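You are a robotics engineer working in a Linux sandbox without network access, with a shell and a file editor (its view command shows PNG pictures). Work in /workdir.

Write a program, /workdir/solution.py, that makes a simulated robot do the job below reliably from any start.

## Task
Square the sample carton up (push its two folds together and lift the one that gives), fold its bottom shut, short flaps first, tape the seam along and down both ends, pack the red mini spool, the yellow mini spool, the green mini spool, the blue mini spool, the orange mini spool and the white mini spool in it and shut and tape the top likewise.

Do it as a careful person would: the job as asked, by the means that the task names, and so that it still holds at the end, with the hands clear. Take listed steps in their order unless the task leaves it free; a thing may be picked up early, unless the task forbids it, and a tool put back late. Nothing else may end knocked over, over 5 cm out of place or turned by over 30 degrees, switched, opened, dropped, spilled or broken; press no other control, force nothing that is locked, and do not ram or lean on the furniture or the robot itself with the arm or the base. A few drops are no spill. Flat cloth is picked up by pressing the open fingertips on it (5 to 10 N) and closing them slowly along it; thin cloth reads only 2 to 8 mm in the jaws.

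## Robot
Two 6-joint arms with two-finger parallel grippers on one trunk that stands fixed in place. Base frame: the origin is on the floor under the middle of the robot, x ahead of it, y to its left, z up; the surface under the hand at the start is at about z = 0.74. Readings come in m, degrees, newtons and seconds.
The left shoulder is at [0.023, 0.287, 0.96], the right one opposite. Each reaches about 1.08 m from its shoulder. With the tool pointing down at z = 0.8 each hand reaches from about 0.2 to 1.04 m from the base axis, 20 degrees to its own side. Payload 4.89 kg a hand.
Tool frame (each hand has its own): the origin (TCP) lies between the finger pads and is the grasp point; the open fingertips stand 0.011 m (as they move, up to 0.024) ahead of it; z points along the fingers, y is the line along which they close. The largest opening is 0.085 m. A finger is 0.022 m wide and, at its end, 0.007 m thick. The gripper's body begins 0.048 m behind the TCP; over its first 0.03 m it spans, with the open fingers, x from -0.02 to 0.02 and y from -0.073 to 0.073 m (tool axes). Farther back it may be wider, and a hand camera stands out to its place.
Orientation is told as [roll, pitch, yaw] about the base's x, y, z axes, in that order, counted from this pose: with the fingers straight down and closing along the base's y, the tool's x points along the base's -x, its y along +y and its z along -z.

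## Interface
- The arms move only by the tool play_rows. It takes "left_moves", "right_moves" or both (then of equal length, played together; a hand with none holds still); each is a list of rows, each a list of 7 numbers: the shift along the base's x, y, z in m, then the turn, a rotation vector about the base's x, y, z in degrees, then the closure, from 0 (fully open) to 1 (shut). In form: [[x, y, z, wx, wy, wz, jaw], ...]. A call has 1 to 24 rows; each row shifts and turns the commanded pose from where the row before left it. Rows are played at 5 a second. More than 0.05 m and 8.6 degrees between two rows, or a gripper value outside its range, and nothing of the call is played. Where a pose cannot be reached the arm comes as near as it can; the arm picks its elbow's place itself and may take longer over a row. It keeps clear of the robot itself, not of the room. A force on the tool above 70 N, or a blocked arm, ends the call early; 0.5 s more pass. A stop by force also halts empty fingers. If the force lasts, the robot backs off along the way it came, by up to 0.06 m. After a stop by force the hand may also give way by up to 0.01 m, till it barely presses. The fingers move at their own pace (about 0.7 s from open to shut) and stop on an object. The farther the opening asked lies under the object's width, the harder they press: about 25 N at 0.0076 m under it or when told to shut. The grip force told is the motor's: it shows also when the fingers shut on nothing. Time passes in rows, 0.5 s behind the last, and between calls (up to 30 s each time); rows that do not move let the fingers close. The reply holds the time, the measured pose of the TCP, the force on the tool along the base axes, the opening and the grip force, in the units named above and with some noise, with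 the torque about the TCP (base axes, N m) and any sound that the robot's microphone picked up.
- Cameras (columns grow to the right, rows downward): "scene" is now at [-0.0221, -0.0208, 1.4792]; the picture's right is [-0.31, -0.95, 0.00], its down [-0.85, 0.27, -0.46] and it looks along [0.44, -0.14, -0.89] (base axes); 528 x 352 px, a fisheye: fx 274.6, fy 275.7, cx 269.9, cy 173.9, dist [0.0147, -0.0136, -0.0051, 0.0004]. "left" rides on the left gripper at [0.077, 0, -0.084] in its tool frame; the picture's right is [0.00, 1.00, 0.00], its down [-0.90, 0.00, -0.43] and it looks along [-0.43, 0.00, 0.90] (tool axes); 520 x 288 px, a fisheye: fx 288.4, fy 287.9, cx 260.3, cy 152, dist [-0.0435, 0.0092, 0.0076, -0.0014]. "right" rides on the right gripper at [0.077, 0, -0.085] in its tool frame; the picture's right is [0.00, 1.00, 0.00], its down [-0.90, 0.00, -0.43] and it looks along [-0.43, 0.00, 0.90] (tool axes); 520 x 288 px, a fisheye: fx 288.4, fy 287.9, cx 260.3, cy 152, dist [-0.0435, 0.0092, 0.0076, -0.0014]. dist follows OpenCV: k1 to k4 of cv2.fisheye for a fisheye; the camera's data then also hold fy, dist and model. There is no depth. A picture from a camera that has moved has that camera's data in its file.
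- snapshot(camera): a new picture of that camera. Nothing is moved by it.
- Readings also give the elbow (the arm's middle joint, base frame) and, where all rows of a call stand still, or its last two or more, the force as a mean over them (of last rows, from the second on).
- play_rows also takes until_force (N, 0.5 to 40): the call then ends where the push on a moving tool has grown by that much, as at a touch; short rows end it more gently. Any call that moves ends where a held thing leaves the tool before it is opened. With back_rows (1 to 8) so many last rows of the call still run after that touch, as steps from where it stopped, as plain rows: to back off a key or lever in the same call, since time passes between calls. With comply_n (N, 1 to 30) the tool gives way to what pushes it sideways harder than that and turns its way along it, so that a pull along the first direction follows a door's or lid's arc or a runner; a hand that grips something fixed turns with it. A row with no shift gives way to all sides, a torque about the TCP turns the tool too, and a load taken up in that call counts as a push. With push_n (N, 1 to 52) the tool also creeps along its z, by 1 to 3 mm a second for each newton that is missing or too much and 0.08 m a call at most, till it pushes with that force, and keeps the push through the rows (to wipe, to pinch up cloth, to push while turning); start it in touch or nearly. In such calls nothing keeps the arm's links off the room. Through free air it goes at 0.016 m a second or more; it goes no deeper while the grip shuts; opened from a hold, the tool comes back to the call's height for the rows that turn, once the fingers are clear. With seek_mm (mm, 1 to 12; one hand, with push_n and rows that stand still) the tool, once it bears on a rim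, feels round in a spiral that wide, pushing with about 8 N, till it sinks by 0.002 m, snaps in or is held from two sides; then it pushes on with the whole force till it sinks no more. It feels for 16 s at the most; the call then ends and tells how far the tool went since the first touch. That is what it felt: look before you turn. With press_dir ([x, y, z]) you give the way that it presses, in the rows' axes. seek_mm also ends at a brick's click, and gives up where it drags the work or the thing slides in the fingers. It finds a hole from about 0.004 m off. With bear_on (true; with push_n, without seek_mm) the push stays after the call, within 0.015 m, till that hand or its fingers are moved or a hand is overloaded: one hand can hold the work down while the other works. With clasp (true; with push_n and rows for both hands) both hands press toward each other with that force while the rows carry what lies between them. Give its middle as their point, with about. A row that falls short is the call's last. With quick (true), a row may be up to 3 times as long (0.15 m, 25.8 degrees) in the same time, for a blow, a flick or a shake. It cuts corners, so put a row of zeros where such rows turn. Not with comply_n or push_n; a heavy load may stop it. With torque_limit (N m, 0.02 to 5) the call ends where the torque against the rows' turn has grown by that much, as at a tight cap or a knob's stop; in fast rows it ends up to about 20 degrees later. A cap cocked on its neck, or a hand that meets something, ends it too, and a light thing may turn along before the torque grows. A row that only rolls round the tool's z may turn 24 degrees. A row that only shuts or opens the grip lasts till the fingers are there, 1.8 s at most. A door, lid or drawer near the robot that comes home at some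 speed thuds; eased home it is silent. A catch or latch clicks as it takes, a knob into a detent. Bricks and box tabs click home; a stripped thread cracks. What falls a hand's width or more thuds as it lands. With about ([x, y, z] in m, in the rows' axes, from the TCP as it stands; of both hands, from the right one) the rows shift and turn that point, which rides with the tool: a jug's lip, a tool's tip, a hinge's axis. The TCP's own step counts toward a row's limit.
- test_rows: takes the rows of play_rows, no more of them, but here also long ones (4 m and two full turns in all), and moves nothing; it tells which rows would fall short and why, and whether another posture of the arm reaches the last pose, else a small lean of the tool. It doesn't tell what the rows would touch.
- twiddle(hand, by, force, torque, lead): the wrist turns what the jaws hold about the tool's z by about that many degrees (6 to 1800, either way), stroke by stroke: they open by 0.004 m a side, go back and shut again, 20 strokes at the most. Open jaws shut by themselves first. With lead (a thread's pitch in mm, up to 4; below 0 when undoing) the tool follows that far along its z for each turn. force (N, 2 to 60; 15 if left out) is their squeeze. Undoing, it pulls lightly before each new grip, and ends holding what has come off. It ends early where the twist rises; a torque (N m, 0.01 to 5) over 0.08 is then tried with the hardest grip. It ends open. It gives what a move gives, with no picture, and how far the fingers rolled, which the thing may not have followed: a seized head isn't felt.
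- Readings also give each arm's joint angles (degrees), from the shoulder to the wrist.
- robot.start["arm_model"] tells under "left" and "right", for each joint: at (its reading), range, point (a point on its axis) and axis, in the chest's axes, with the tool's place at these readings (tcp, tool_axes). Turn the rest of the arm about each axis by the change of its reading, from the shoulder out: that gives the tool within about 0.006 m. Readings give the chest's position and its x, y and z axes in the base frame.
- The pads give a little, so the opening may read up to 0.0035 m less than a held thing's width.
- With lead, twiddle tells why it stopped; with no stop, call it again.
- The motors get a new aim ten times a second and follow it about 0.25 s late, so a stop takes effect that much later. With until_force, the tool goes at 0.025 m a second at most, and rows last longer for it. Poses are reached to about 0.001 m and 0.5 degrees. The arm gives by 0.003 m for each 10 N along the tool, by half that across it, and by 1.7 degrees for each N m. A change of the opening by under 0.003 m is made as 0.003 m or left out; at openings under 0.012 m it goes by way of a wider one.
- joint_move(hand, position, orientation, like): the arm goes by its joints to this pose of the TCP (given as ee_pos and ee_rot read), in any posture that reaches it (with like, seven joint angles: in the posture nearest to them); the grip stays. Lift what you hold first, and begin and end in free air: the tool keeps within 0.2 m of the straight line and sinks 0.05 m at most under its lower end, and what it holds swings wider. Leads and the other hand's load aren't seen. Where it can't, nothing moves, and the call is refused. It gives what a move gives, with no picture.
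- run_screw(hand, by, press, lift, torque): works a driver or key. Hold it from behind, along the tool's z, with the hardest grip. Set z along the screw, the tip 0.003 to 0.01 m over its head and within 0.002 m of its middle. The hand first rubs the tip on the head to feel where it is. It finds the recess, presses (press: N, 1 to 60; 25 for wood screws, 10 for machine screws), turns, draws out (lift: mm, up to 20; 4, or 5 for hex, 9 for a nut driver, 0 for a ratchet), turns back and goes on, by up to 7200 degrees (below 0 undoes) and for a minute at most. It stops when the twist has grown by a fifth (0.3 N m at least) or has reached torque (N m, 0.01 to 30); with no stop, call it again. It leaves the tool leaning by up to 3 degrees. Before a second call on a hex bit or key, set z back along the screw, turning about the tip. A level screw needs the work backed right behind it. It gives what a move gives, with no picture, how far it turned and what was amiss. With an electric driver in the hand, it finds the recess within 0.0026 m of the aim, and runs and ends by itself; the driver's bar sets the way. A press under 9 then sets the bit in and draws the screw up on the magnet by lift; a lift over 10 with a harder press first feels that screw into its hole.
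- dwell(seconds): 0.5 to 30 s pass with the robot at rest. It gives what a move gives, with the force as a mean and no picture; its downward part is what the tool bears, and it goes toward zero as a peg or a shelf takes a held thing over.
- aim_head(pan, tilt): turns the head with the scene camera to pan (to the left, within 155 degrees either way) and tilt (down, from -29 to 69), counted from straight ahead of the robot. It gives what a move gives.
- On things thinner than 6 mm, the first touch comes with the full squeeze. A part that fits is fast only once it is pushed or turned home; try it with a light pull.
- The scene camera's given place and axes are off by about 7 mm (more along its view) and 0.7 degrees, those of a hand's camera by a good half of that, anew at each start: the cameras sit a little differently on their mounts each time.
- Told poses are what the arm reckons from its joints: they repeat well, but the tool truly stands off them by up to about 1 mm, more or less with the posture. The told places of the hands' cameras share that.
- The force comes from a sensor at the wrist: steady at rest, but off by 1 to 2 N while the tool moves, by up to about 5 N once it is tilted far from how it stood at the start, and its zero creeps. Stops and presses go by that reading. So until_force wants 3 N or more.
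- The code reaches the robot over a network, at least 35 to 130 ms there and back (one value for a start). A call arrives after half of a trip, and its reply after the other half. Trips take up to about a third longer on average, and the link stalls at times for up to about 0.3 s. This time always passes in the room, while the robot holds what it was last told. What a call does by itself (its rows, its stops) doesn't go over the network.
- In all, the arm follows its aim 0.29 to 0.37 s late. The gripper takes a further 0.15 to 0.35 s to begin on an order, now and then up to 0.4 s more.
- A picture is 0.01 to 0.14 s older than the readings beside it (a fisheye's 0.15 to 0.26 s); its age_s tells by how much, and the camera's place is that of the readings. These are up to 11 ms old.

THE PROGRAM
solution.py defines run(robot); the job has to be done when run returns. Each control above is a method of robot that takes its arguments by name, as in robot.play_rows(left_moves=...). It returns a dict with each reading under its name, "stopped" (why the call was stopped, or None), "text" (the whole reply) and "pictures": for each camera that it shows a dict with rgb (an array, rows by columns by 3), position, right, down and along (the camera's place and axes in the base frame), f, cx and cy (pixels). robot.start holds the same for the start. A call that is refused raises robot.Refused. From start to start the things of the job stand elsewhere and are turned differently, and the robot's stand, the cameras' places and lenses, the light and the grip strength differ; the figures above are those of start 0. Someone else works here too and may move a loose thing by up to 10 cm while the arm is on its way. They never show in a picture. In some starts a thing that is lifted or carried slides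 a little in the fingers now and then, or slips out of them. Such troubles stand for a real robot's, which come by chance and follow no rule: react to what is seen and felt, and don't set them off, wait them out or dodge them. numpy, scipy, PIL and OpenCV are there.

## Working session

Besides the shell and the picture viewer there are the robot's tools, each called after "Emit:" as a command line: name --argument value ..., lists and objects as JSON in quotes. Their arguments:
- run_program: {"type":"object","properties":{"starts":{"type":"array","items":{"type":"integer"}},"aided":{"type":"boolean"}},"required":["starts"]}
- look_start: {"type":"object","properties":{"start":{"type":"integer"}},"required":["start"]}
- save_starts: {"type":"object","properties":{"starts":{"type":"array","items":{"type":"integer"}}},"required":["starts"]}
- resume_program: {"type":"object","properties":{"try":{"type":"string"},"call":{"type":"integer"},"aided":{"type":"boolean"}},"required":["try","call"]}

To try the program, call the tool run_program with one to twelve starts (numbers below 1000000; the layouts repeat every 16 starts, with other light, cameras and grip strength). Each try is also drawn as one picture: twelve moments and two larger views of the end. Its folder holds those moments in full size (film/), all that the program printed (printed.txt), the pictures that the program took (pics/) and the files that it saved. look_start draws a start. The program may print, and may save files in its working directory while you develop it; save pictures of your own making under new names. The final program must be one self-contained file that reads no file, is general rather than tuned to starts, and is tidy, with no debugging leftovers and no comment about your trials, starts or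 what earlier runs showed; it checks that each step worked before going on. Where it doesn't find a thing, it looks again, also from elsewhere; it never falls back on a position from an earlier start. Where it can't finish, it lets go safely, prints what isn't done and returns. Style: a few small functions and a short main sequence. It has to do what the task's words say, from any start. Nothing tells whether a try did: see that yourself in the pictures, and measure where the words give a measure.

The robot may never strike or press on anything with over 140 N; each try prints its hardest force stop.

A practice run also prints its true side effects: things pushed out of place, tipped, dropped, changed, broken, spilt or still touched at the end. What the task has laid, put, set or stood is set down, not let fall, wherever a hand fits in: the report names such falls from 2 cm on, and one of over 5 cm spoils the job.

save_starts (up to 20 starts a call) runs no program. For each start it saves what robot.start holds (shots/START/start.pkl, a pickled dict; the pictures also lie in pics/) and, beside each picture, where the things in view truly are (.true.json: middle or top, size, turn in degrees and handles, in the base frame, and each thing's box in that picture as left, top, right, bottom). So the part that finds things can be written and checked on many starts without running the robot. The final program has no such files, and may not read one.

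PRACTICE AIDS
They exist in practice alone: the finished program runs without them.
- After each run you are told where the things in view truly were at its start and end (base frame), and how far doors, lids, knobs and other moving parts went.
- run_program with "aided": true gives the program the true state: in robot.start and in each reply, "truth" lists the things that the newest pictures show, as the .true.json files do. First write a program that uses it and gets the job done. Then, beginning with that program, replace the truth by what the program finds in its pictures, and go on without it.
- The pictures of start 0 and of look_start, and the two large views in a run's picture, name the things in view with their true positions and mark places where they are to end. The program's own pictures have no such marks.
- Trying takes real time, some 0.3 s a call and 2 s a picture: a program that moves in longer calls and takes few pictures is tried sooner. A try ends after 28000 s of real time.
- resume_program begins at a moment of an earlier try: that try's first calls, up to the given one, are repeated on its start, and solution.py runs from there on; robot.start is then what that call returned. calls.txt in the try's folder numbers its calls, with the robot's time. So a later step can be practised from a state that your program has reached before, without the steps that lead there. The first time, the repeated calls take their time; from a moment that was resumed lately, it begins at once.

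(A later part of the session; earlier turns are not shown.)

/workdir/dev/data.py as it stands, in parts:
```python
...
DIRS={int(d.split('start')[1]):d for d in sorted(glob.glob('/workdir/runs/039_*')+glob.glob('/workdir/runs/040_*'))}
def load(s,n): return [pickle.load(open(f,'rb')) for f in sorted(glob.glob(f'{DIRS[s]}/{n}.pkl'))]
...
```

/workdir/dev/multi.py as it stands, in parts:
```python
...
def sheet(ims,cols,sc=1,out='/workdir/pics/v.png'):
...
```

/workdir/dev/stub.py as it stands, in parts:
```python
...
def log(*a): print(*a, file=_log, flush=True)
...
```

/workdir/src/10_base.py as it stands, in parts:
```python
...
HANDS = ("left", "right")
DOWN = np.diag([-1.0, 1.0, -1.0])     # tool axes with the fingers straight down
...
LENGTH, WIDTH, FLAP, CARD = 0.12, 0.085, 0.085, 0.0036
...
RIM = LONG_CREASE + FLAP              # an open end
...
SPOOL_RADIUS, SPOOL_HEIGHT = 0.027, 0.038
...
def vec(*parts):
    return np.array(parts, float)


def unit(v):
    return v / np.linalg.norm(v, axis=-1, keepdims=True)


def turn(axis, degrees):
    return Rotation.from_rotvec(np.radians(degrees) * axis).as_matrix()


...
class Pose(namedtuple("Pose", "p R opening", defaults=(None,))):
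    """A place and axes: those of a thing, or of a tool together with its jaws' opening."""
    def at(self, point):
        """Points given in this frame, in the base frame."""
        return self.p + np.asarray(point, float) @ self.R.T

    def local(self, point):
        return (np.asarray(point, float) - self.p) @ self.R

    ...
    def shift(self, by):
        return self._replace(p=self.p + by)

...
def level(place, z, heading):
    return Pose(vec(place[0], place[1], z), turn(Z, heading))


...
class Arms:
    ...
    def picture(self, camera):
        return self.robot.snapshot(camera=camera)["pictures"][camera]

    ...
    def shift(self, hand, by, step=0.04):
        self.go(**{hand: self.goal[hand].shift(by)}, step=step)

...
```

```bash
cd /workdir && cat dev/stub.py dev/data.py dev/t4.py dev/dry.py dev/multi.py dev/show.py dev/crop.py dev/lg dev/build
```

```text
# ======== dev only
import pickle, glob
np.set_printoptions(precision=4, suppress=True, linewidth=200)
_log = open('log.txt', 'w')
def log(*a): print(*a, file=_log, flush=True)
def _short(n): return ''.join(w[0] if w not in('back','bottom') else {'back':'K','bottom':'b'}[w] for w in n.replace('sample carton ','').split())
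def tr(t):
    o=[]
    for x in sorted(t or [],key=lambda x:x['name'][::-1]):
        if 'now' in x:
            if _short(x['name']) not in('Kw','rw') and abs(x['now'])>1.5: o.append(f"{_short(x['name'])}={x['now']:.0f}")
        elif x['name'] in('sample carton','red tape gun'): o.append(f"{x['name'][-3:]}{x['centre']} y{x['yaw']:.0f} t{x['tilt']}")
    return ' '.join(o)
_go, _pic = Arms.go, Arms.picture
HIST = {}; JOB = {}; COUNT = [0]
def go(s, left=None, right=None, **k):
    import sys
    n = len(s.sounds); f = sys._getframe(1); via = ''
    while f.f_code.co_name in ('go', 'shift', 'grip', 'travel', 'press', 'park'): via = f.f_code.co_name; f = f.f_back
    try: _go(s, left, right, **k)
    finally:
        o = f"{s.reply['clock']:.1f} {f.f_code.co_name[:9]}.{via[:2]}"
        for h, p in zip(HANDS, (left, right)):
            if p is not None: m = s.measured(h); o += f" {h[0]}{np.round(m.p*1000).astype(int)} e{np.round((m.p-s.goal[h].p)*1000).astype(int)} F{np.round(s.force(h)).astype(int)} o{m.opening*1000:.0f}"
        log(re.sub(r'\[ +', '[', re.sub(' +', ' ', o)), s.sounds[n:])
        HIST[s.reply['clock']] = ({h: tuple(v) for h, v in s.told.items()}, {h: tuple(v) for h, v in s.goal.items()}); pickle.dump(HIST, open('hist.pkl', 'wb'))
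def picture(s, camera, name=None):
    import sys
    r = s.robot.snapshot(camera=camera); p = r['pictures'][camera]; s.truth = r.get('truth'); COUNT[0] += 1
    name = name or f"p{COUNT[0]:03d}_{sys._getframe(1).f_code.co_name}"
    log('  #', name, tr(s.truth)); pickle.dump({'pic': p, 'truth': s.truth, 'camera': camera, 'reply': {k: v for k, v in s.reply.items() if k != 'pictures'}}, open(name + '.pkl', 'wb')); return p
Arms.go, Arms.picture = go, picture
def resumed(robot):
    a = Arms(robot)
    if a.reply['clock'] > 0:
        for f in sorted(glob.glob('/workdir/runs/*/hist.pkl'))[::-1]:
            d = pickle.load(open(f, 'rb')); k = min(d, key=lambda k: abs(k - a.reply['clock']))
            if abs(k - a.reply['clock']) < .11 and np.linalg.norm(d[k][0]['right'][0] - a.told['right'].p) < .03:
                a.told, a.goal = [{h: Pose(*v) for h, v in x.items()} for x in d[k]]; log('state from', f); break
    return a
def thing(a, n): return next((x for x in a.truth or [] if x['name'] == n), None)
def true_box(a, heading, look=True):
    """middle of the walls and the heading nearest to the expected one"""
    if look: a.picture('scene', f"p{COUNT[0]+1:03d}_box")
    f, k = thing(a, 'sample carton'), thing(a, 'sample carton back wall')
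    l, r = thing(a, 'sample carton left wall'), thing(a, 'sample carton right wall')
    p = (vec(*f['centre']) + vec(*k['centre'])) / 2 if k else (vec(*l['centre']) + vec(*r['centre'])) / 2
    ax = next(x for x in a.truth if re.search('(front|back) (top|bottom) flap', x['name']))['axis']
    h = np.degrees(np.arctan2(ax[1], ax[0])) - 90
    h = heading + (h - heading + 90) % 180 - 90
    log('  true box', p, round(h, 1)); return Pose(p, turn(Z, h))
def look_from(hand, eye, target, up):
    al = unit(vec(*target) - vec(*eye)); r = unit(np.cross(al, up)); d = np.cross(al, r)
    C = np.column_stack([Y, unit(vec(-.9, 0, -.43)), unit(vec(-.43, 0, .9))])
    R = np.column_stack([r, d, al]) @ C.T
    return Pose(vec(*eye) - R @ vec(.077, 0, -.084), R, OPEN)
def view(a, hand, target, dist=.45, heading=0):
    for lean in range(0,50,5):
        R = turn(Z, heading) @ turn(Y,-lean) @ DOWN
        P = Pose(vec(*target) - R @ (vec(.077,0,-.084) + unit(vec(-.33,0,.94))*dist), R, OPEN)
        if reaches(hand,P): break
    a.travel(**{hand: P}, over=min(CRUISE, a.goal[hand].p[2]+.3))
    return a.picture(hand, f"p{COUNT[0]+1:03d}_{hand}")
_run = globals().get('run')
def run(robot):
    import traceback
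    try: test(robot)
    except Exception: log(traceback.format_exc()); print('EXC')
import glob,pickle,numpy as np,re,sys
sys.path.insert(0,'/workdir/dev')
exec(''.join(open(f).read() for f in sorted(glob.glob('/workdir/src/*.py'))))
from multi import sheet
np.set_printoptions(precision=4,suppress=True,linewidth=200)
DIRS={int(d.split('start')[1]):d for d in sorted(glob.glob('/workdir/runs/039_*')+glob.glob('/workdir/runs/040_*'))}
def load(s,n): return [pickle.load(open(f,'rb')) for f in sorted(glob.glob(f'{DIRS[s]}/{n}.pkl'))]
def layout(s):
    import json
    T={};S=[]
    for t in [json.load(open(f))['things'] for f in glob.glob(f'/workdir/shots/{s%16}/pics/*.true.json')]+[d['truth'] for d in load(s,'[LRSGC]*')]:
        for x in t:
            T[x['name']]=x
            if x['name']=='mini spool' and all(np.linalg.norm(vec(*x['centre'])-q)>.02 for q in S): S.append(vec(*x['centre']))
    M={'':(0,0),' back wall':(0,-.17),' left wall':(0,.035),' back bottom flap':(-.0937,-.17),' back top flap':(.0937,-.17),' front bottom flap':(-.0937,0),' front top flap':(.0937,0),' left bottom flap':(-.09,.035),' left top flap':(.09,.035),' right bottom flap':(-.09,-.205)}
    A=np.array([complex(*v) for k,v in M.items() if 'sample carton'+k in T]); B=np.array([complex(*T['sample carton'+k]['centre'][:2]) for k in M if 'sample carton'+k in T])
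    h=np.angle(np.sum((B-B.mean())*np.conj(A-A.mean()))); o=B.mean()-A.mean()*np.exp(1j*h); flat=level((o.real,o.imag),TABLE,np.degrees(h))
    g=T['red tape gun']; gun=level(g['handles'][0],.769,g['yaw'])
    return dict(flat=tuple(flat),gun=tuple(gun),spools=np.array(S),leaflet=T.get('carton leaflet'),names=set(T))
try: LAY=pickle.load(open('/workdir/dev/lay.pk','rb'))
except Exception: LAY={s:layout(s) for s in DIRS}; pickle.dump(LAY,open('/workdir/dev/lay.pk','wb'))
for L in LAY.values(): L['flat']=Pose(*L['flat']); L['gun']=Pose(*L['gun'])
def test(robot):
    a = resumed(robot); T={}; S=[]; rng=np.random.default_rng(int(a.goal['left'].p[0]*1e4))
    def pic(c,n):
        a.picture(c,n)
        for x in a.truth:
            T[x['name']]=x
            if x['name']=='mini spool' and all(np.linalg.norm(vec(*x['centre'])-s)>.02 for s in S): S.append(vec(*x['centre']))
    robot.aim_head(pan=-14,tilt=45)
    a.travel(left=Pose(vec(.5,.1,1.1),DOWN,OPEN), right=Pose(vec(.5,-.5,1.1),DOWN,OPEN)); pic('left','L1'); pic('right','R1')
    a.travel(left=Pose(vec(.75,.1,1.1),DOWN,OPEN), right=Pose(vec(.72,-.5,1.1),DOWN,OPEN)); pic('left','L2'); pic('right','R2')
    a.park('left','right'); pic('scene','S')
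    pickle.dump((T,S),open('layout.pk','wb'))
    c=T['sample carton back wall']; flat=level(c['centre'],TABLE,np.degrees(np.arctan2(-c['axis'][1],-c['axis'][0]))); flat=flat.shift(flat.R[:,1]*.17)
    COUNT[0]=10; view(a,'right',flat.at((0,-.085,0))+vec(*rng.normal(0,.005,2),0),.42,flat.heading)
    g=T['red tape gun']; gun=level(g['centre'],.769,g['yaw']+rng.normal(0,2)); gun=gun._replace(p=gun.at((-.0935,-.0175,0)))
    COUNT[0]=20
    try: a.travel(right=gun.carry(GUN_GRASP).jaws(OPEN).shift(vec(*rng.normal(0,.005,2),.1)),over=.95); a.picture('right','G')
    except Trouble as e: log(e)
    a.park('right')
    for i,s in enumerate(S):
        h=np.degrees(np.arctan2(s[1]-.42,s[0]-.06))+rng.uniform(-20,40)
        P=spool_grasp(s,h).shift(vec(*rng.normal(0,.005,2),.08))
        if reaches('left',P): a.travel(left=P,over=.85); a.picture('left',f'C{i}')
    a.travel(left=Pose(vec(.35,.8,1.2),turn(Z,100)@DOWN,OPEN),right=Pose(vec(.25,-.95,1.2),turn(Z,-110)@DOWN,OPEN),over=1.2)
    robot.aim_head(pan=150,tilt=-20)
import sys,glob,pickle,json
exec(''.join(open(f).read() for f in sorted(glob.glob('/workdir/src/*.py'))))
sys.path.insert(0,'/workdir/dev'); import os; os.chdir('/tmp'); import k as K
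class Dry(Arms):
    def __init__(s):
        s.told={h:Pose(MIRROR[h]@vec(.5,-.45,CRUISE),DOWN,OPEN) for h in HANDS}; s.goal=dict(s.told); s.reply={}; s.bad={}; s.n=0; s.gap=(1,); s.play([s.told])
    sounds=property(lambda s:'rip snap',lambda s,v:None)
    def measured(s,h): return s.told[h]
    def picture(s,c): pass
    def force(s,h):
        s.n+=1; return vec(1,1,0)*10*s.n*(h=='left')
    def press(s,*a,**k): return .007
    def grip(s,h,o):
        s.go(**{h:s.goal[h].jaws(o)}); return {'take_gun':.022,'take_spool':.054}.get(sys._getframe(1).f_code.co_name,.004)
    def play(s,rows):
        f=sys._getframe(1)
        while f.f_code.co_name in('go','shift','grip'): f=f.f_back
        nm=f.f_code.co_name if f.f_code.co_name!='travel' else f.f_back.f_code.co_name+'.tr'
        for r in rows[::-3][::-1]:
            q={h:joints_for(h,r[h]) for h in HANDS}
            for h in HANDS:
                if q[h] is None or np.any(q[h]<JOINT_RANGE[0]) or np.any(q[h]>JOINT_RANGE[1]): s.bad[nm+':'+h[0]]=q[h]
                if q[h] is not None: s.reply[h+'_joint angles']=np.insert(q[h],2,0)
            if all(v is not None for v in q.values()) and np.linalg.norm(r['left'].p-r['right'].p)<.5:
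                g=K.gap(K.segs('left',q['left']),K.segs('right',q['right']))
                if g[0]<s.gap[0]: s.gap=(*g,nm)
        s.told=rows[-1]; return len(rows)
def whole(work,H):
    a=Dry()
    def t(f,*x):
        try: f(a,*x)
        except Trouble as e: a.bad[f.__name__+'!'+str(e)[4]]=None
    t(quarter_turn,level(work,.828,0),level(work,TABLE+RIM,H),LENGTH+CARD,RIM,WIDTH+CARD); a.park('left')
    for z,h in((RIM,0),(LID,90)):
        box=level(work,TABLE+z,55)
        t(slide_by_flap,level(work,TABLE+z,h+H),box); t(fold_short_flaps,box); t(fold_long_flaps,box)
        gun=level((work[0],work[1]-.42),.769,5); t(take_gun,gun); t(tape_seam,box,GUN_GRASP); t(return_gun,gun,GUN_GRASP); a.park('left','right')
        if h==0:
            mid=level(work,TABLE+LENGTH+CARD,H)
            t(quarter_turn,level(work,TABLE+z,-35),mid,WIDTH+CARD,LENGTH+CARD,RIM); t(quarter_turn,mid,level(work,TABLE+LID,H),WIDTH+CARD,LID,LENGTH+CARD); a.park('left')
    return a
if __name__=='__main__':
    for x in(.64,.68,.72,.75,.78):
        for y in(-.06,-.16,-.24,-.3,-.35):
            a=whole((x,y),-45*y); print(x,y,list(a.bad),a.gap if a.gap[0]<.036 else '')
import sys,pickle,glob
from PIL import Image,ImageDraw
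def sheet(ims,cols,sc=1,out='/workdir/pics/v.png'):
    o=[]
    for a,t in ims:
        if a.shape[0]%288==0 and a.shape[1]%520==0: a=a[::-1,::-1]
        im=Image.fromarray(a); im=im.resize((int(im.width*sc),int(im.height*sc)),Image.LANCZOS); ImageDraw.Draw(im).text((3,3),t,fill=(255,0,255)); o.append(im)
    W=max(i.width for i in o);H=max(i.height for i in o)
    s=Image.new('RGB',(W*cols,H*((len(o)+cols-1)//cols)))
    for k,i in enumerate(o): s.paste(i,(k%cols*W,k//cols*H))
    s.save(out)
if __name__=='__main__':
    fs=sum([sorted(glob.glob(f'/workdir/runs/{g}.pkl')) for g in sys.argv[3:]],[])
    sheet([(pickle.load(open(f,'rb'))['pic']['rgb'],f[14:-4]) for f in fs],int(sys.argv[1]),float(sys.argv[2]))
import sys,pickle,glob,numpy as np
import os
if os.path.exists('/workdir/pics/v.png'): os.remove('/workdir/pics/v.png')
from PIL import Image,ImageDraw
# usage: show.py run cols scale names...
run=sorted(glob.glob('/workdir/runs/*'))[-1] if sys.argv[1]=='last' else glob.glob(f'/workdir/runs/{sys.argv[1]}_*')[0]
cols=int(sys.argv[2]); sc=float(sys.argv[3]); ims=[]
names=sys.argv[4:]
fs=[]
for n in names: fs+=sorted(glob.glob(f'{run}/{n}.pkl'))
for f in fs:
    a=pickle.load(open(f,'rb'))['pic']['rgb']
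    if a.shape[0]==288: a=a[::-1,::-1]
    im=Image.fromarray(a); im=im.resize((int(im.width*sc),int(im.height*sc)),Image.LANCZOS); ImageDraw.Draw(im).text((3,3),f.split('/')[-1][:-4],fill=(255,0,255)); ims.append(im)
W=max(i.width for i in ims);H=max(i.height for i in ims)
o=Image.new('RGB',(W*cols,H*((len(ims)+cols-1)//cols)))
for k,i in enumerate(ims): o.paste(i,(k%cols*W,k//cols*H))
o.save('/workdir/pics/v.png')
import sys,pickle,glob
from PIL import Image,ImageDraw
# usage: crop.py run cols scale l,t,r,b names...
run=sorted(glob.glob('/workdir/runs/*'))[-1] if sys.argv[1]=='last' else glob.glob(f'/workdir/runs/{sys.argv[1]}_*')[0]
cols=int(sys.argv[2]); sc=float(sys.argv[3]); box=tuple(map(int,sys.argv[4].split(','))); ims=[]
for n in sys.argv[5:]:
  for f in sorted(glob.glob(f'{run}/{n}.pkl')):
    a=pickle.load(open(f,'rb'))['pic']['rgb']
    if a.shape[0]==288: a=a[::-1,::-1]
    im=Image.fromarray(a).crop(box); im=im.resize((int(im.width*sc),int(im.height*sc)),Image.LANCZOS); ImageDraw.Draw(im).text((3,3),f.split('/')[-1][:-4],fill=(255,0,255)); ims.append(im)
W,H=ims[0].size; o=Image.new('RGB',(W*cols,H*((len(ims)+cols-1)//cols)))
for k,i in enumerate(ims): o.paste(i,(k%cols*W,k//cols*H))
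o.save('/workdir/pics/v.png')
#!/bin/bash
cat $(ls -d /workdir/runs/${3:-}*|tail -1)/log.txt | cut -c1-${2:-190} | tail -n +${1:-1}
#!/bin/bash
cd /workdir; if [ -z "$1" ]; then cat src/*.py > solution.py; else cat src/*.py dev/stub.py dev/$1.py > solution.py; fi; python3 -m py_compile solution.py
```

```bash
cd /workdir && ls runs/040_start20 runs/040_start20/pics runs/038_start8 runs/032_start8 runs/036_start8; cat runs/040_start20/log.txt | head -40
```

```text
runs/032_start8:
calls.txt
film
film.png
hist.pkl
log.txt
p001_run.pkl
p002_run.pkl
p003_run.pkl
p004_run.pkl
pics
printed.txt
solution.py

runs/036_start8:
calls.txt
film
film.png
hist.pkl
log.txt
p001_run.pkl
p002_run.pkl
p003_run.pkl
p004_run.pkl
pics
printed.txt
solution.py

runs/038_start8:
calls.txt
film
film.png
hist.pkl
log.txt
p001_left.pkl
p002_run.pkl
p003_box.pkl
p004_left.pkl
p005_left.pkl
pics
printed.txt
solution.py

runs/040_start20:
C0.pkl
C1.pkl
C2.pkl
C3.pkl
C4.pkl
C5.pkl
G.pkl
L1.pkl
L2.pkl
R1.pkl
R2.pkl
S.pkl
calls.txt
film
film.png
hist.pkl
layout.pk
log.txt
p011_right.pkl
pics
printed.txt
solution.py

runs/040_start20/pics:
000_left.json
000_left.png
000_right.json
000_right.png
000_scene.json
000_scene.png
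003_left.json
003_left.png
004_right.json
004_right.png
007_left.json
007_left.png
008_right.json
008_right.png
010_scene.json
010_scene.png
012_right.json
012_right.png
016_right.json
016_right.png
022_left.json
022_left.png
024_left.json
024_left.png
026_left.json
026_left.png
029_left.json
029_left.png
031_left.json
031_left.png
034_left.json
034_left.png
3.8 test.tr l[500 100 1100] e[0 0 -1] F[0 0 0] o85 r[500 -500 1100] e[0 0 0] F[-1 0 0] o85 
  # L1 ton[0.675, -0.165, 0.742] y-90 t0 gun[0.688, -0.588, 0.769] y5 t0
  # R1 ton[0.675, -0.165, 0.742] y-90 t0 gun[0.688, -0.588, 0.769] y5 t0
6.7 test.tr l[750 101 1100] e[0 1 0] F[0 0 0] o85 r[720 -500 1100] e[0 0 -1] F[-1 0 -1] o85 
  # L2 lw=2 ton[0.675, -0.165, 0.742] y-90 t0 gun[0.688, -0.588, 0.769] y5 t0
  # R2 lw=2 ton[0.675, -0.165, 0.742] y-90 t0 gun[0.688, -0.588, 0.769] y5 t0
10.3 test.pa l[500 450 1081] e[0 0 1] F[0 0 0] o85 r[500 -450 1080] e[0 0 0] F[0 0 0] o85 
  # S ton[0.675, -0.165, 0.742] y-90 t0 gun[0.688, -0.588, 0.769] y5 t0
13.0 view.tr r[616 -245 1053] e[0 0 0] F[0 0 0] o85 
  # p011_right lw=2 ton[0.675, -0.165, 0.742] y-90 t0
22.5 test.tr r[636 -598 870] e[1 0 1] F[2 1 1] o85 
  # G ton[0.675, -0.165, 0.742] y-90 t0 gun[0.688, -0.588, 0.769] y5 t0
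30.4 test.pa r[499 -449 1080] e[-1 1 0] F[0 0 0] o85 
33.8 test.tr l[728 187 846] e[0 0 -1] F[0 0 0] o85 
  # C0 lw=2 ton[0.675, -0.165, 0.742] y-90 t0
35.9 test.tr l[638 201 848] e[0 0 1] F[0 -1 0] o85 
  # C1 lw=2 ton[0.675, -0.165, 0.742] y-90 t0 gun[0.688, -0.588, 0.769] y5 t0
38.4 test.tr l[677 28 846] e[0 0 -1] F[0 -1 0] o85 
  # C2 lw=2 ton[0.675, -0.165, 0.742] y-90 t0
41.1 test.tr l[546 120 848] e[0 0 1] F[0 0 0] o85 
  # C3 lw=2 ton[0.675, -0.165, 0.742] y-90 t0
44.6 test.tr l[851 -11 847] e[1 0 0] F[0 -1 0] o85 
  # C4 lw=2 ton[0.675, -0.165, 0.742] y-90 t0
47.3 test.tr l[812 157 847] e[-1 0 0] F[0 -1 0] o85 
  # C5 lw=2 ton[0.675, -0.165, 0.742] y-90 t0
54.9 test.tr l[350 801 1200] e[0 1 0] F[0 0 0] o85 r[250 -952 1201] e[-1 -2 1] F[0 0 0] o85 
```

```bash
cd /workdir && python3 dev/multi.py 3 1 '040_start20/[LR]*' '040_start20/S' '040_start20/p011*' '040_start20/G' '040_start20/C[01]' '038_start8/p00[145]*'
```

```text
(no output)
```

View /workdir/pics/v.png

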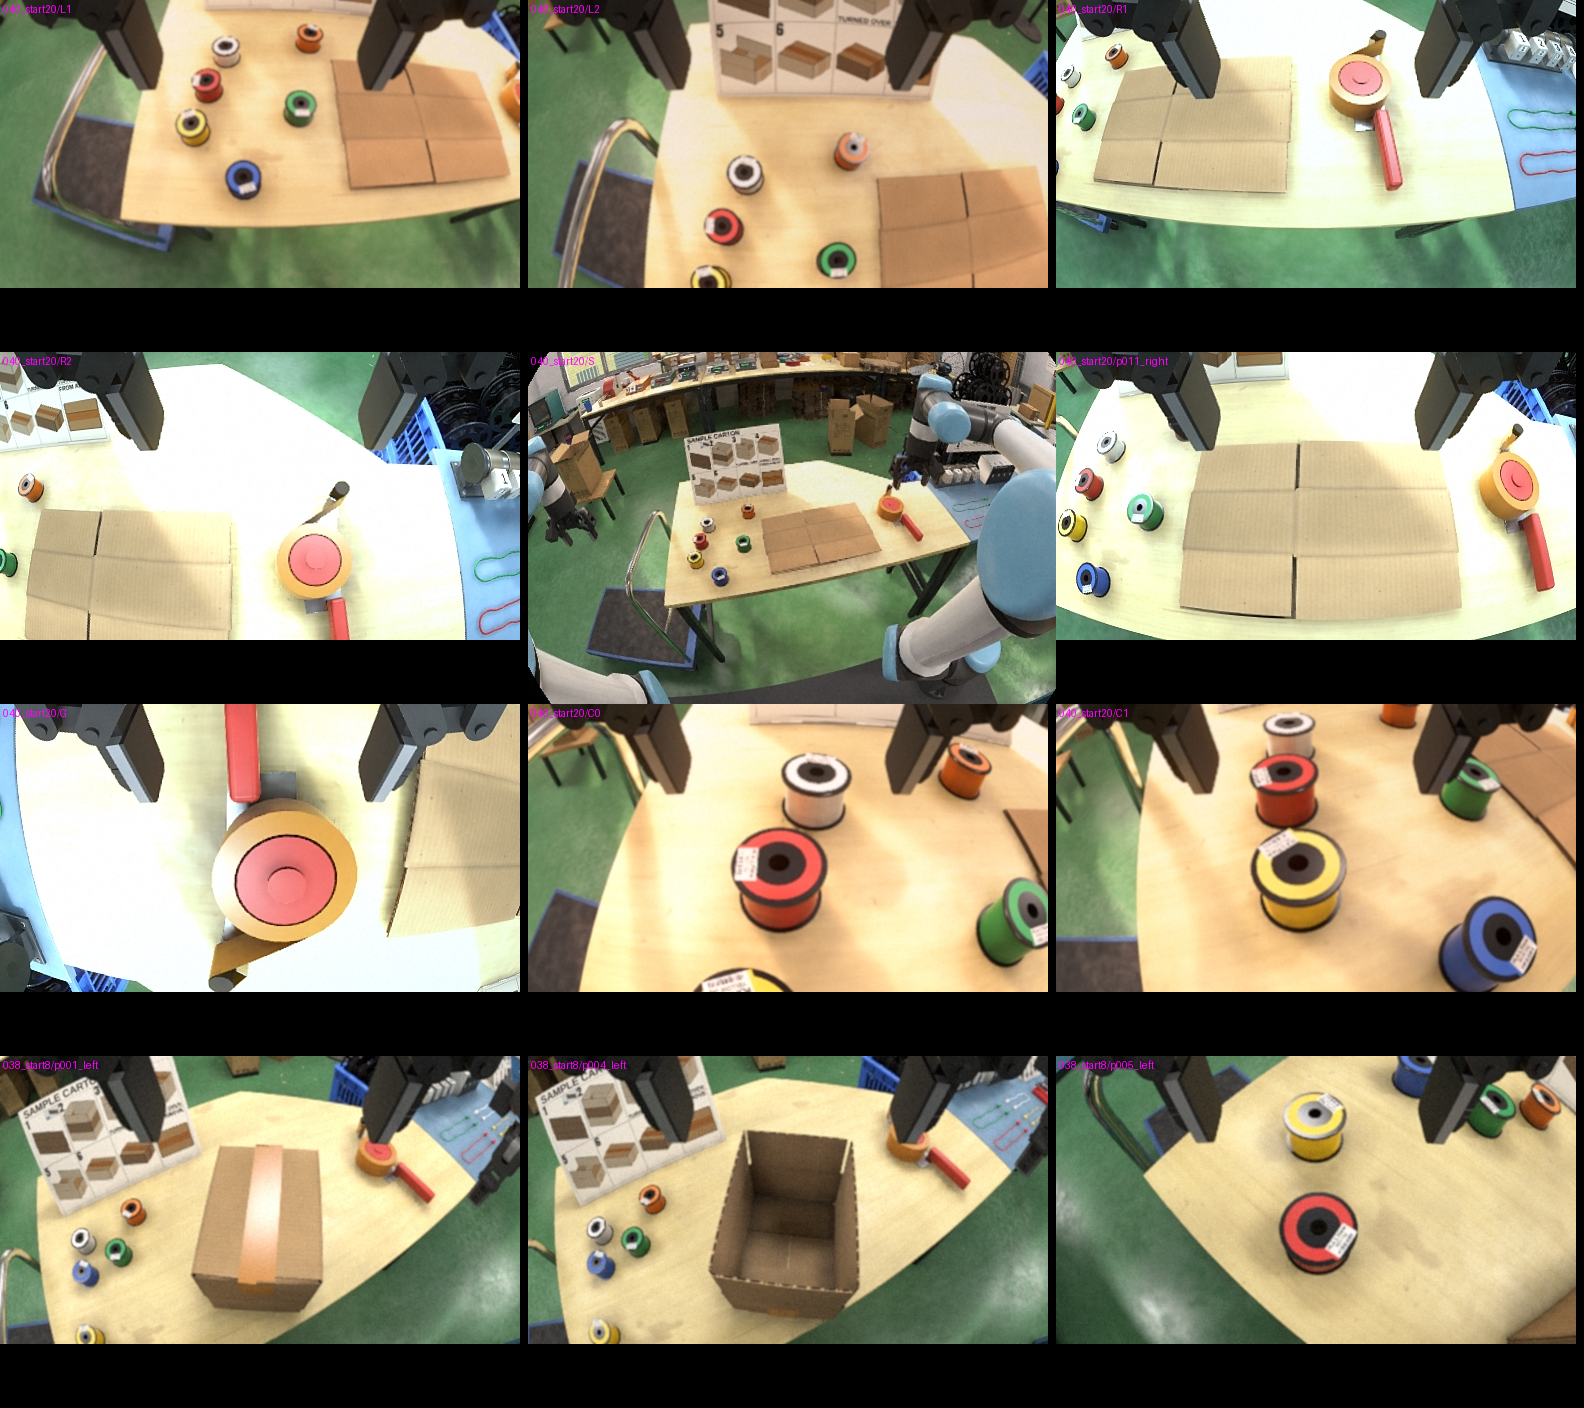

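```bash
cd /workdir && cat > src/20_vision.py <<'EOF'


# ---------------------------------------------------------------- fitting outlines to pictures

class View:
    """A picture whose colours, as logarithms, can be read along rays; NaN where it shows nothing."""

    def __init__(self, picture, hidden=()):
        self.camera = Pose(vec(*picture["position"]),
                           vec(picture["right"], picture["down"], picture["along"]).T)
        self.focus, self.middle = vec(picture["f"], picture["fy"]), vec(picture["cx"], picture["cy"])
        self.lens = [*picture["dist"][::-1], 1]
        self.image = np.log(cv2.GaussianBlur(np.float32(picture["rgb"]), (0, 0), 0.7) + 30)
        for polygon in hidden:
            cv2.fillPoly(self.image, [np.int32(polygon)], (np.nan,) * 3)

    def pixels(self, rays):
        aside = np.hypot(rays[..., 0], rays[..., 1]) + 1e-9
        angle = np.minimum(np.arctan2(aside, rays[..., 2]), 1.4)
        scale = angle * np.polyval(self.lens, angle ** 2) / aside
        return np.float32(rays[..., :2] * scale[..., None] * self.focus + self.middle)

    def read(self, rays):
        return cv2.remap(self.image, self.pixels(rays), None, cv2.INTER_LINEAR, borderValue=(np.nan,) * 3)

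    def colours(self, points):
        return self.read(self.camera.local(points)[None])[0]


# An outline is an array of samples. Each has a point, the way out of the thing, a direction
# along which it must be seen more than along that way, and weights for the change of colour.
DARK, BROWN, RED = vec(1, 1, 1), vec(-9, 12, 0), vec(-6, 6, 0)


def line(start, end, outward, weights, count, seen=9 * Z):
    return vec(*[(start + (end - start) * t, outward, seen, weights)
                 for t in (np.arange(count) + 0.5) / count])


def circle(count):
    return vec(*[turn(Z, a) @ X for a in np.arange(count) * 360 / count])


def ring(middle, radius, weights, count):
    return vec(*[(middle + out * radius, out, 9 * Z, weights) for out in circle(count)])


def block(middle, half, weights, pitch, axes=np.eye(3)):
    """The twelve edges of a block; only those on its silhouette count in a view."""
    edges = []
    for i, j, k in ((0, 1, 2), (1, 2, 0), (2, 0, 1)):
        for a, b in ((1, 1), (1, -1), (-1, 1), (-1, -1)):
            u, v, w = axes[i] * half[i], axes[j] * a, axes[k] * b
            centre = middle + v * half[j] + w * half[k]
            edges.append(line(centre - u, centre + u, unit(v + w), weights,
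                              int(np.ceil(2 * half[i] / pitch)), unit(v - w)))
    return np.concatenate(edges)


def match(views, outline, places, axes, reach):
    """Scores poses by the changes of colour between both sides of the outline, so far from it."""
    points, outward, seen, weights = outline.transpose(1, 0, 2)
    total, count, wanted = np.zeros((3, len(places)))
    for view in views:
        for part in np.array_split(np.arange(len(places)), 1 + len(places) // 2000):
            rays = points - np.einsum("pi,pij->pj", view.camera.p - places[part], axes[part])[:, None]
            shown = np.abs((rays * outward).sum(-1)) < np.abs((rays * seen).sum(-1))
            into = axes[part].transpose(0, 2, 1) @ view.camera.R
            change = view.read((rays + outward * reach) @ into) - view.read((rays - outward * reach) @ into)
            change = np.where(shown, (change * weights).sum(-1), np.nan)
            total[part] += np.nansum(change / (1 + np.abs(change)), axis=1)
            count[part] += np.isfinite(change).sum(axis=1)
            wanted[part] = shown.sum(axis=1)
    return total / np.maximum(count, 0.7 * wanted + 1)


def grid(pose, spans, step, size):
    """Poses round a given one; spans are three shifts and three turns in its own axes."""
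    steps = np.repeat([step, np.degrees(step / size)], 3)
    ticks = [np.arange(-n, n + 1) * s for n, s in zip(np.ceil(vec(*spans) / steps), steps)]
    moves = np.stack(np.meshgrid(*ticks), axis=-1).reshape(-1, 6)
    return pose.at(moves[:, :3]), pose.R @ Rotation.from_rotvec(np.radians(moves[:, 3:])).as_matrix()


def fit(views, outline, pose, spans, step, reach=0.002):
    """The best pose of an outline, searched from coarse to fine, and its score."""
    size = np.linalg.norm(outline[:, 0, :2], axis=1).max()
    while True:
        places, axes = grid(pose, spans, step, size)
        scores = match(views, outline, places, axes, max(step, reach))
        pose = Pose(places[scores.argmax()], axes[scores.argmax()])
        if step < reach / 6:
            return pose, scores.max()
        spans = np.sign(spans) * np.repeat([step, np.degrees(step / size)], 3) * 1.4
        step /= 2
EOF
cat > /tmp/c1.py <<'EOF'
exec(open('/workdir/dev/data.py').read())
def tool(d):
    r=d['reply'];h=d['camera']
    return Pose(vec(*r[h+'_ee_pos']),Rotation.from_euler('xyz',r[h+'_ee_rot'],degrees=True).as_matrix()@DOWN)
def draw(v,rgb,outl,pose,k=1,col=(0,255,255)):
    im=rgb if rgb.shape[0]>400 else cv2.resize(rgb,None,fx=k,fy=k,interpolation=cv2.INTER_CUBIC)
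    rays=outl[:,0]-pose.local(v.camera.p); sh=np.abs((rays*outl[:,1]).sum(-1))<np.abs((rays*outl[:,2]).sum(-1))
    for u in v.pixels(v.camera.local(pose.at(outl[sh,0]))): cv2.circle(im,tuple(int(round(x)) for x in (u+.5)*k-.5),1,col,-1)
    return im
if __name__=='__main__':
  PADS=np.concatenate([block(vec(0,s*(.0425+.0035),.0107-.018),(.011,.0035,.018),DARK,.002) for s in (1,-1)])
  PADS=PADS[PADS[:,0,2]>-.015]
  ims=[]
  for s in DIRS:
    for n in 'LR':
        ds=load(s,n+'[12]'); vs=[]
        for d in ds:
            v=View(d['pic']); T=tool(d); v.camera=Pose(T.local(v.camera.p),T.R.T@v.camera.R); vs.append(v)
        p,sc=fit(vs,PADS,Pose(vec(0,0,0),np.eye(3)),(.012,.012,.016,0,0,0),.002,.0007)
        print(s,n,vs[0].camera.p,vs[1].camera.p,(p.p*1000).round(1),round(sc,2))
        if s<20: ims.append((draw(vs[1],ds[1]['pic']['rgb'],PADS,p,3)[520:,200:1360],str(s)))
  sheet(ims,2,.7)
EOF
time python3 /tmp/c1.py
```

```text
16 L [ 0.0758 -0.0001 -0.0846] [ 0.0764 -0.0006 -0.0846] [ 5.7 -3.8 -5.2] 0.36
16 R [ 0.0763  0.0005 -0.0849] [ 0.0762  0.0003 -0.0848] [ 5.4  5.2 -0.9] 0.44
17 L [ 0.0771  0.0013 -0.085 ] [ 0.0777  0.0015 -0.0852] [ 7.4 -0.3  0.9] 0.45
17 R [ 0.0781 -0.0002 -0.0854] [ 0.0782  0.     -0.0855] [ 6.6 -1.9 -7. ] 0.44
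18 L [ 0.0772 -0.0006 -0.085 ] [ 0.0775 -0.0011 -0.0846] [ 3.8 -0.1 -1.4] 0.39
18 R [ 0.076  -0.0003 -0.085 ] [ 0.0759 -0.001  -0.0848] [ 3.1 -5.1 -2.8] 0.41
19 L [ 0.0775  0.001  -0.0848] [ 0.078   0.0009 -0.0853] [ 3.4 -2.8 -6.2] 0.43
19 R [ 0.0775 -0.     -0.0851] [ 0.0779 -0.     -0.0851] [ 2.8  1.4 -4.8] 0.38
20 L [ 0.0763 -0.0005 -0.085 ] [ 0.0766 -0.0007 -0.0849] [ 5.2 -1.2 -4.9] 0.45
20 R [ 0.0762  0.0007 -0.0849] [ 0.0762  0.0006 -0.0845] [ 7.6 -0.4 -2.3] 0.42
21 L [ 0.0762 -0.0005 -0.0849] [ 0.0765 -0.0006 -0.0845] [ 2.1 -2.5 -3.9] 0.46
21 R [ 0.076   0.0004 -0.0849] [ 0.0757  0.0003 -0.085 ] [ 3.6 -1.1 -0.1] 0.38
22 L [ 0.0763 -0.0004 -0.0849] [ 0.0764 -0.0007 -0.0847] [ 0.6  2.7 -4.6] 0.39
22 R [ 0.0765  0.0003 -0.085 ] [ 0.0762  0.     -0.085 ] [ 2.3  1.1 -4.3] 0.4
23 L [ 0.0759  0.0005 -0.0848] [ 0.0763  0.0003 -0.0853] [ 8.2  2.4 -6.1] 0.44
23 R [ 0.0769  0.0006 -0.0847] [ 0.0772  0.0009 -0.0855] [ 8.2  5.6 -5.4] 0.41
24 L [ 0.0772 -0.0011 -0.0849] [ 0.0778 -0.0009 -0.0855] [-2.7 -5.9  5.2] 0.34
24 R [ 0.0764 -0.0005 -0.0852] [ 0.0767 -0.0002 -0.0853] [  3.9  -0.7 -11.5] 0.4
25 L [ 0.0759  0.0012 -0.0849] [ 0.0763  0.0008 -0.0855] [-1.   0.4 -1.8] 0.38
25 R [ 0.0773  0.0009 -0.085 ] [ 0.077   0.0008 -0.0855] [-0.4  2.  -3.9] 0.36
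26 L [ 0.076  -0.0006 -0.0848] [ 0.0759 -0.0005 -0.085 ] [-1.4 -2.7  6.9] 0.39
26 R [ 0.0764  0.0007 -0.085 ] [ 0.0764  0.0003 -0.0849] [ 0.1 -1.9  4.1] 0.37
27 L [ 0.0766  0.0011 -0.0848] [ 0.0769  0.001  -0.0853] [ 5.3  0.2 -4.8] 0.43
27 R [ 0.0776  0.0003 -0.0849] [ 0.0779  0.0006 -0.0854] [ 6.8 -0.6 -5.2] 0.44
28 L [ 0.0774 -0.0011 -0.0849] [ 0.0774 -0.0009 -0.085 ] [ 5.3  0.1 -7.1] 0.42
28 R [ 0.0762 -0.0006 -0.085 ] [ 0.0765 -0.0005 -0.0851] [-2.8 -5.4  0.9] 0.38
29 L [ 0.0769 -0.0008 -0.0851] [ 0.0767 -0.0012 -0.0848] [-1.1  0.4  4.9] 0.4
29 R [ 0.0758  0.0001 -0.0852] [ 0.0753 -0.0004 -0.0845] [-1.6  2.5  0.2] 0.38
30 L [ 0.0777 -0.0002 -0.0847] [ 0.0776 -0.0006 -0.0852] [ 5.6 -4.9  0.8] 0.4
30 R [ 0.0766 -0.001  -0.0851] [ 0.0767 -0.0008 -0.085 ] [ 3.2 -2.8 -1.6] 0.43
31 L [ 0.076  -0.0006 -0.0846] [ 0.0764 -0.0008 -0.0854] [ 3.4 -0.1  0.7] 0.42
31 R [ 0.0759  0.0007 -0.0851] [ 0.0763  0.0008 -0.0853] [ 8.2  0.  -4.6] 0.41
real	0m12.205s
user	0m10.592s
sys	0m1.546s
```

View /workdir/pics/v.png

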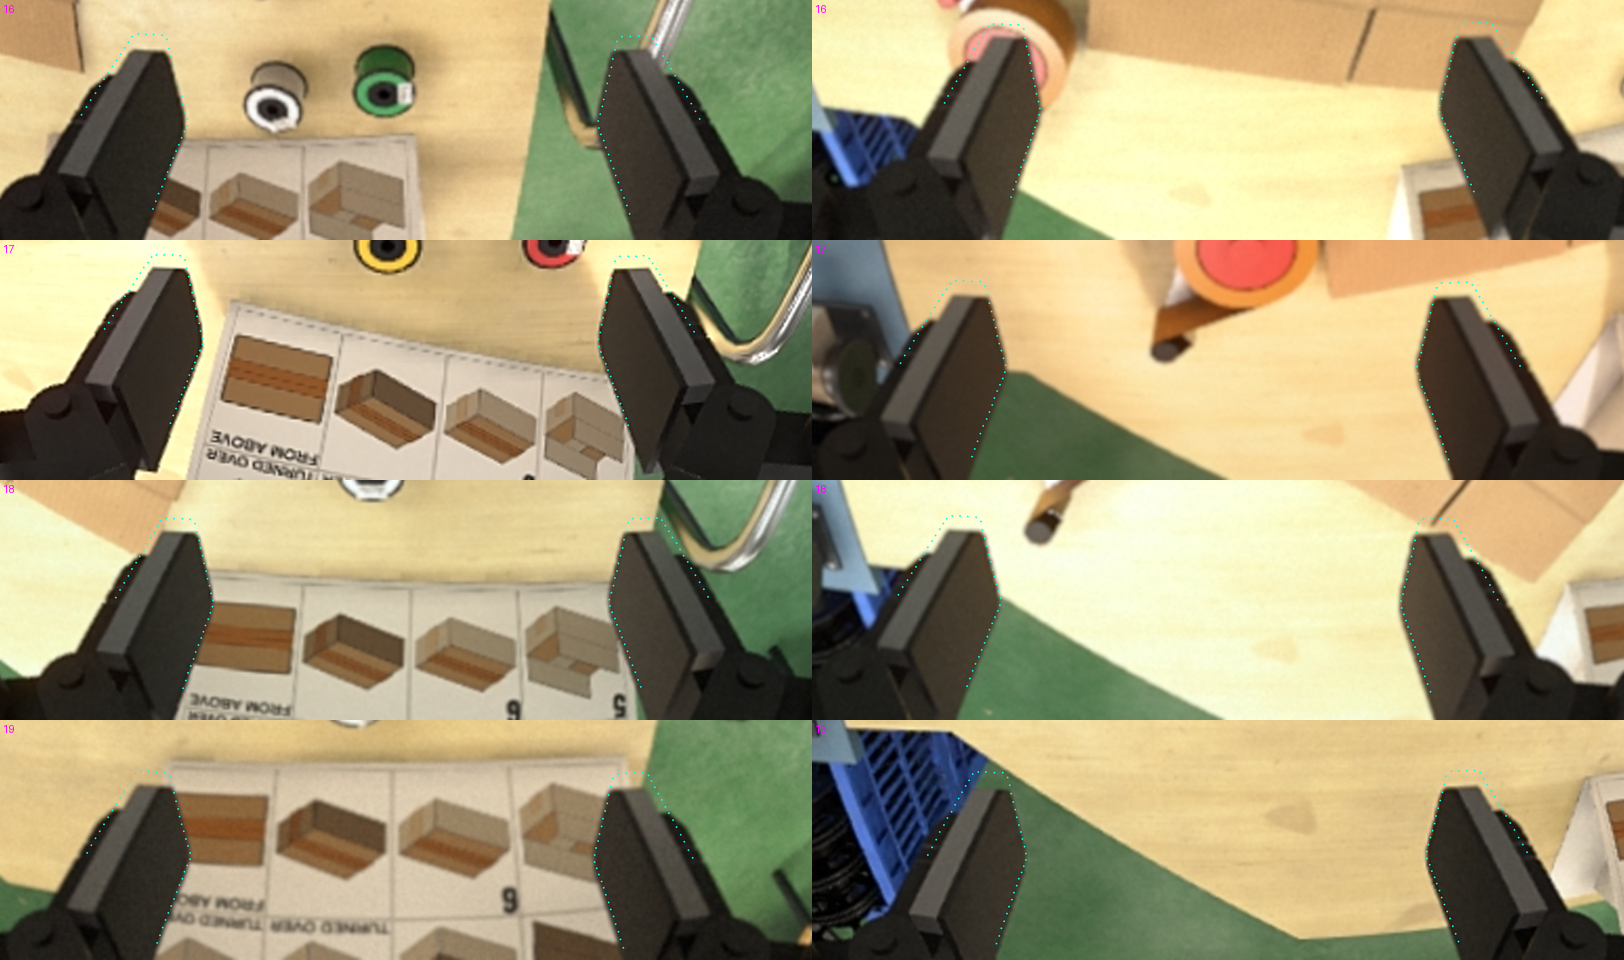

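```bash
cd /workdir && cat > /tmp/c2.py <<'EOF'
__name__='x'; exec(open('/tmp/c1.py').read())
VS={}
for s in DIRS:
    for n in 'LR':
        vs=[]
        for d in load(s,n+'[12]'):
            v=View(d['pic']); T=tool(d); v.camera=Pose(T.local(v.camera.p),T.R.T@v.camera.R); vs.append(v)
        VS[s,n]=vs
def pads(w,t,yi=.0425,tip=.0107):
    o=[]
    for s in(1,-1):
        c=[vec(-w,s*yi,tip-.02),vec(-w,s*yi,tip),vec(w,s*yi,tip),vec(w,s*(yi+t),tip),vec(w,s*(yi+t),tip-.005)]
        outs=[(-1,-s,0),(0,-s,1),(1,0,1),(1,s,0)]
        o+=[line(a,b,unit(vec(*u)),DARK,n) for a,b,u,n in zip(c,c[1:],outs,(6,8,6,3))]
    return np.concatenate(o)
for w in(.008,.0085,.009,.0095,.01,.011):
  for t in(.0055,.0065,.0075):
    R=[fit(vs,pads(w,t),Pose(vec(0,0,0),np.eye(3)),(.012,.012,.016,0,0,0),.002,.0007) for vs in VS.values()]
    P=np.array([r[0].p for r in R])*1000
    print(w,t,np.mean([r[1] for r in R]).round(3),min(r[1] for r in R).round(2),P.mean(0).round(1),P.std(0).round(1))
EOF
time python3 /tmp/c2.py
```

```text
0.008 0.0055 0.531 0.48 [ 0.4 -0.6 -0.8] [3.2 2.7 3.9]
0.008 0.0065 0.499 0.45 [ 1.  -0.7 -1.4] [3.1 2.7 3.8]
0.008 0.0075 0.514 0.46 [ 1.8 -0.7 -1.4] [3.3 2.7 3.8]
0.0085 0.0055 0.552 0.51 [ 0.5 -0.6 -1. ] [3.2 2.7 3.9]
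0.0085 0.0065 0.535 0.47 [ 1.3 -0.6 -1.4] [3.2 2.7 3.9]
0.0085 0.0075 0.563 0.48 [ 1.4 -0.6 -1.6] [3.3 2.7 3.9]
0.009 0.0055 0.567 0.51 [ 0.9 -0.6 -1.5] [3.2 2.7 3.9]
0.009 0.0065 0.567 0.49 [ 1.4 -0.6 -1.9] [3.2 2.7 3.9]
0.009 0.0075 0.599 0.51 [ 1.3 -0.6 -1.9] [3.2 2.7 3.9]
0.0095 0.0055 0.575 0.5 [ 1.  -0.6 -2. ] [3.2 2.7 3.8]
0.0095 0.0065 0.59 0.5 [ 1.4 -0.6 -2.4] [3.2 2.7 3.8]
0.0095 0.0075 0.616 0.52 [ 1.1 -0.6 -2.2] [3.2 2.7 3.8]
0.01 0.0055 0.572 0.49 [ 1.1 -0.6 -2.5] [3.2 2.7 3.8]
0.01 0.0065 0.597 0.51 [ 1.2 -0.6 -2.7] [3.2 2.7 3.8]
0.01 0.0075 0.614 0.52 [ 1.  -0.6 -2.5] [3.3 2.7 3.8]
0.011 0.0055 0.533 0.45 [ 1.1 -0.6 -3.5] [3.3 2.8 4. ]
0.011 0.0065 0.556 0.44 [ 0.9 -0.6 -3.3] [3.3 2.8 3.9]
0.011 0.0075 0.552 0.45 [ 0.6 -0.6 -3.2] [3.3 2.7 3.9]
real	0m51.315s
user	0m46.063s
sys	0m4.624s
```

```bash
cd /workdir && cat >> src/20_vision.py <<'EOF'


# ---------------------------------------------------------------- the things' outlines

def pad_outline(side):
    corners = vec([-0.0096, 0.0425, -0.011], [-0.0096, 0.0425, 0.009], [0.0096, 0.0425, 0.009],
                  [0.0096, 0.05, 0.009], [0.0096, 0.05, 0.004]) * (1, side, 1)
    outward = unit(vec([-1, -side, 0], [0, -side, 1], [1, 0, 1], [1, side, 0]))
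    return np.concatenate([line(a, b, out, DARK, count)
                           for a, b, out, count in zip(corners, corners[1:], outward, (6, 8, 6, 3))])


PADS = np.concatenate([pad_outline(1), pad_outline(-1)])
SPOOL = np.concatenate([ring(0 * Z, SPOOL_RADIUS, DARK, 12), ring(0 * Z, 0.023, -DARK, 10),
                        ring(0 * Z, 0.012, DARK, 10)])
FLAT = block(vec(0, -WIDTH, CARD), (RIM, LENGTH + WIDTH, CARD), BROWN, 0.02)
HUB = vec(0.13, 0.027, 0.027)
GUN = np.concatenate([ring(HUB, 0.036, RED, 24), block(vec(0.0075, 0, 0), (0.0675, 0.011, 0.016), RED, 0.012)])
EOF
cat > /tmp/c3.py <<'EOF'
__name__='x'; exec(open('/tmp/c1.py').read())
JAWS=[[(0,288),(0,235),(80,215),(105,175),(150,175),(172,225),(155,288)],[(520,288),(520,235),(440,215),(415,175),(370,175),(348,225),(365,288)]]
OFF={}
for s in DIRS:
    for n,h in zip('LR',HANDS):
        vs=[]
        for d in load(s,n+'[12]'):
            v=View(d['pic']); T=tool(d); v.camera=Pose(T.local(v.camera.p),T.R.T@v.camera.R); vs.append(v)
        OFF[s,h]=fit(vs,PADS,Pose(vec(0,0,0),np.eye(3)),(.014,.014,.018,0,0,0),.002,.0007)[0].p
def views(s,n,cal=1):
    o=[]
    for d in load(s,n):
        v=View(d['pic'],JAWS if d['camera']!='scene' else ()); v.rgb=d['pic']['rgb']; v.d=d
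        if d['camera']!='scene': v.tool=tool(d); v.camera=v.camera.shift(-tool(d).R@OFF[s,d['camera']]*cal)
        o.append(v)
    return o
EOF
cat > /tmp/c4.py <<'EOF'
exec(open('/tmp/c3.py').read())
print(np.mean(list(OFF.values()),0))
for cal in(0,1):
  E=[];F=[];G=[];S=[]
  for s,L in LAY.items():
    for v in views(s,'C?',cal):
        t=min(L['spools'],key=lambda p:np.linalg.norm(p[:2]-v.tool.p[:2]))
        p,sc=fit([v],SPOOL,level(t,.778,0),(.02,.02,0,0,0,0),.002,.0015); E.append([*((p.p-vec(*t[:2],.778))@v.tool.R)[:2]*1000,sc])
    for t in L['spools']:
        p,sc=fit(views(s,'L?',cal),SPOOL,level(t,.778,0),(.02,.02,0,0,0,0),.002,.002); S.append([*(p.p-t)[:2]*1000,sc])
    for v in views(s,'p011*',cal):
        p,sc=fit([v],FLAT,L['flat'].shift(vec(.033,.043,0)),(.12,.12,0,0,0,20),.012); F.append([*L['flat'].local(p.p)[:2]*1000,p.heading-L['flat'].heading,sc])
    for v in views(s,'G',cal):
        p,sc=fit([v],GUN,L['gun'].shift(vec(.033,.043,0)),(.12,.12,0,0,0,20),.008); G.append([*L['gun'].local(p.p)[:2]*1000,p.heading-L['gun'].heading,sc])
  for n,A in zip(('close','survey','flat','gun'),(E,S,F,G)):
    A=np.array(A); print(cal,n,len(A),'mean',A.mean(0).round(2),'sd',A.std(0).round(2),'min',A.min(0).round(2),'max',A.max(0).round(2))
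EOF
time python3 /tmp/c4.py
```

```text
[ 0.0011 -0.0006 -0.0005]
0 close 78 mean [ 3.25 -0.66  0.38] sd [5.84 3.97 0.13] min [-13.34 -17.07   0.12] max [23.05 11.43  0.61]
0 survey 96 mean [-3.53 -1.94  0.37] sd [3.83 3.34 0.08] min [-14.25  -9.5    0.14] max [4.25 3.75 0.52]
0 flat 14 mean [-2.59 -1.77  0.17  0.34] sd [4.77 3.36 1.17 0.04] min [-9.29 -8.77 -1.91  0.21] max [7.47 4.05 1.81 0.4 ]
0 gun 14 mean [-1.08  0.17  0.12  0.59] sd [3.24 2.65 0.91 0.07] min [-5.84 -5.85 -0.85  0.45] max [4.16 4.44 3.14 0.67]
1 close 78 mean [1.98 0.85 0.39] sd [4.6  2.86 0.13] min [-6.19 -2.05  0.11] max [23.36 13.14  0.59]
1 survey 96 mean [-2.59 -0.8   0.39] sd [1.87 1.77 0.08] min [-7.25 -6.25  0.14] max [0.5  2.75 0.54]
1 flat 14 mean [-1.38 -2.75  0.27  0.37] sd [2.47 1.88 0.69 0.02] min [-5.64 -5.89 -0.91  0.34] max [2.76 1.41 1.24 0.39]
1 gun 14 mean [-0.83  0.63 -0.19  0.64] sd [1.4  1.34 0.36 0.02] min [-3.18 -2.09 -0.85  0.6 ] max [1.88 2.17 0.42 0.68]
real	0m26.543s
user	0m24.070s
sys	0m3.446s
```

```bash
cd /workdir && cat > /tmp/c5.py <<'EOF'
exec(open('/tmp/c3.py').read())
E=[]
g=np.stack(np.meshgrid(np.arange(-80,80)*.0005,np.arange(-80,80)*.0005,[0]),-1).reshape(-1,3)
for s,L in LAY.items():
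    for v in views(s,'C?'):
        t=min(L['spools'],key=lambda p:np.linalg.norm(p[:2]-v.tool.p[:2]))
        p,sc=fit([v],SPOOL,level(t,.778,0),(.02,.02,0,0,0,0),.002,.0015)
        h=Pose(0,v.tool.R@DOWN).heading
        im=np.nan_to_num(np.exp(v.colours(level(t,.778,h+90).at(g)))-30).reshape(160,160,3).clip(0,255).astype(np.uint8).copy()
        for r in(.027,.023,.012):
            for c in circle(12): cv2.circle(im,tuple(np.int32(np.round(80+c[:2]*r/.0005)).tolist()),0,(0,255,255))
        E.append((sc,im,f'{s} {sc:.2f} z{t[2]}'))
E.sort(key=lambda e:e[0]); sheet([e[1:] for e in E[:20]+E[20::3]],10,1)
EOF
time python3 /tmp/c5.py
```

```text
real	0m5.968s
user	0m5.260s
sys	0m0.676s
```

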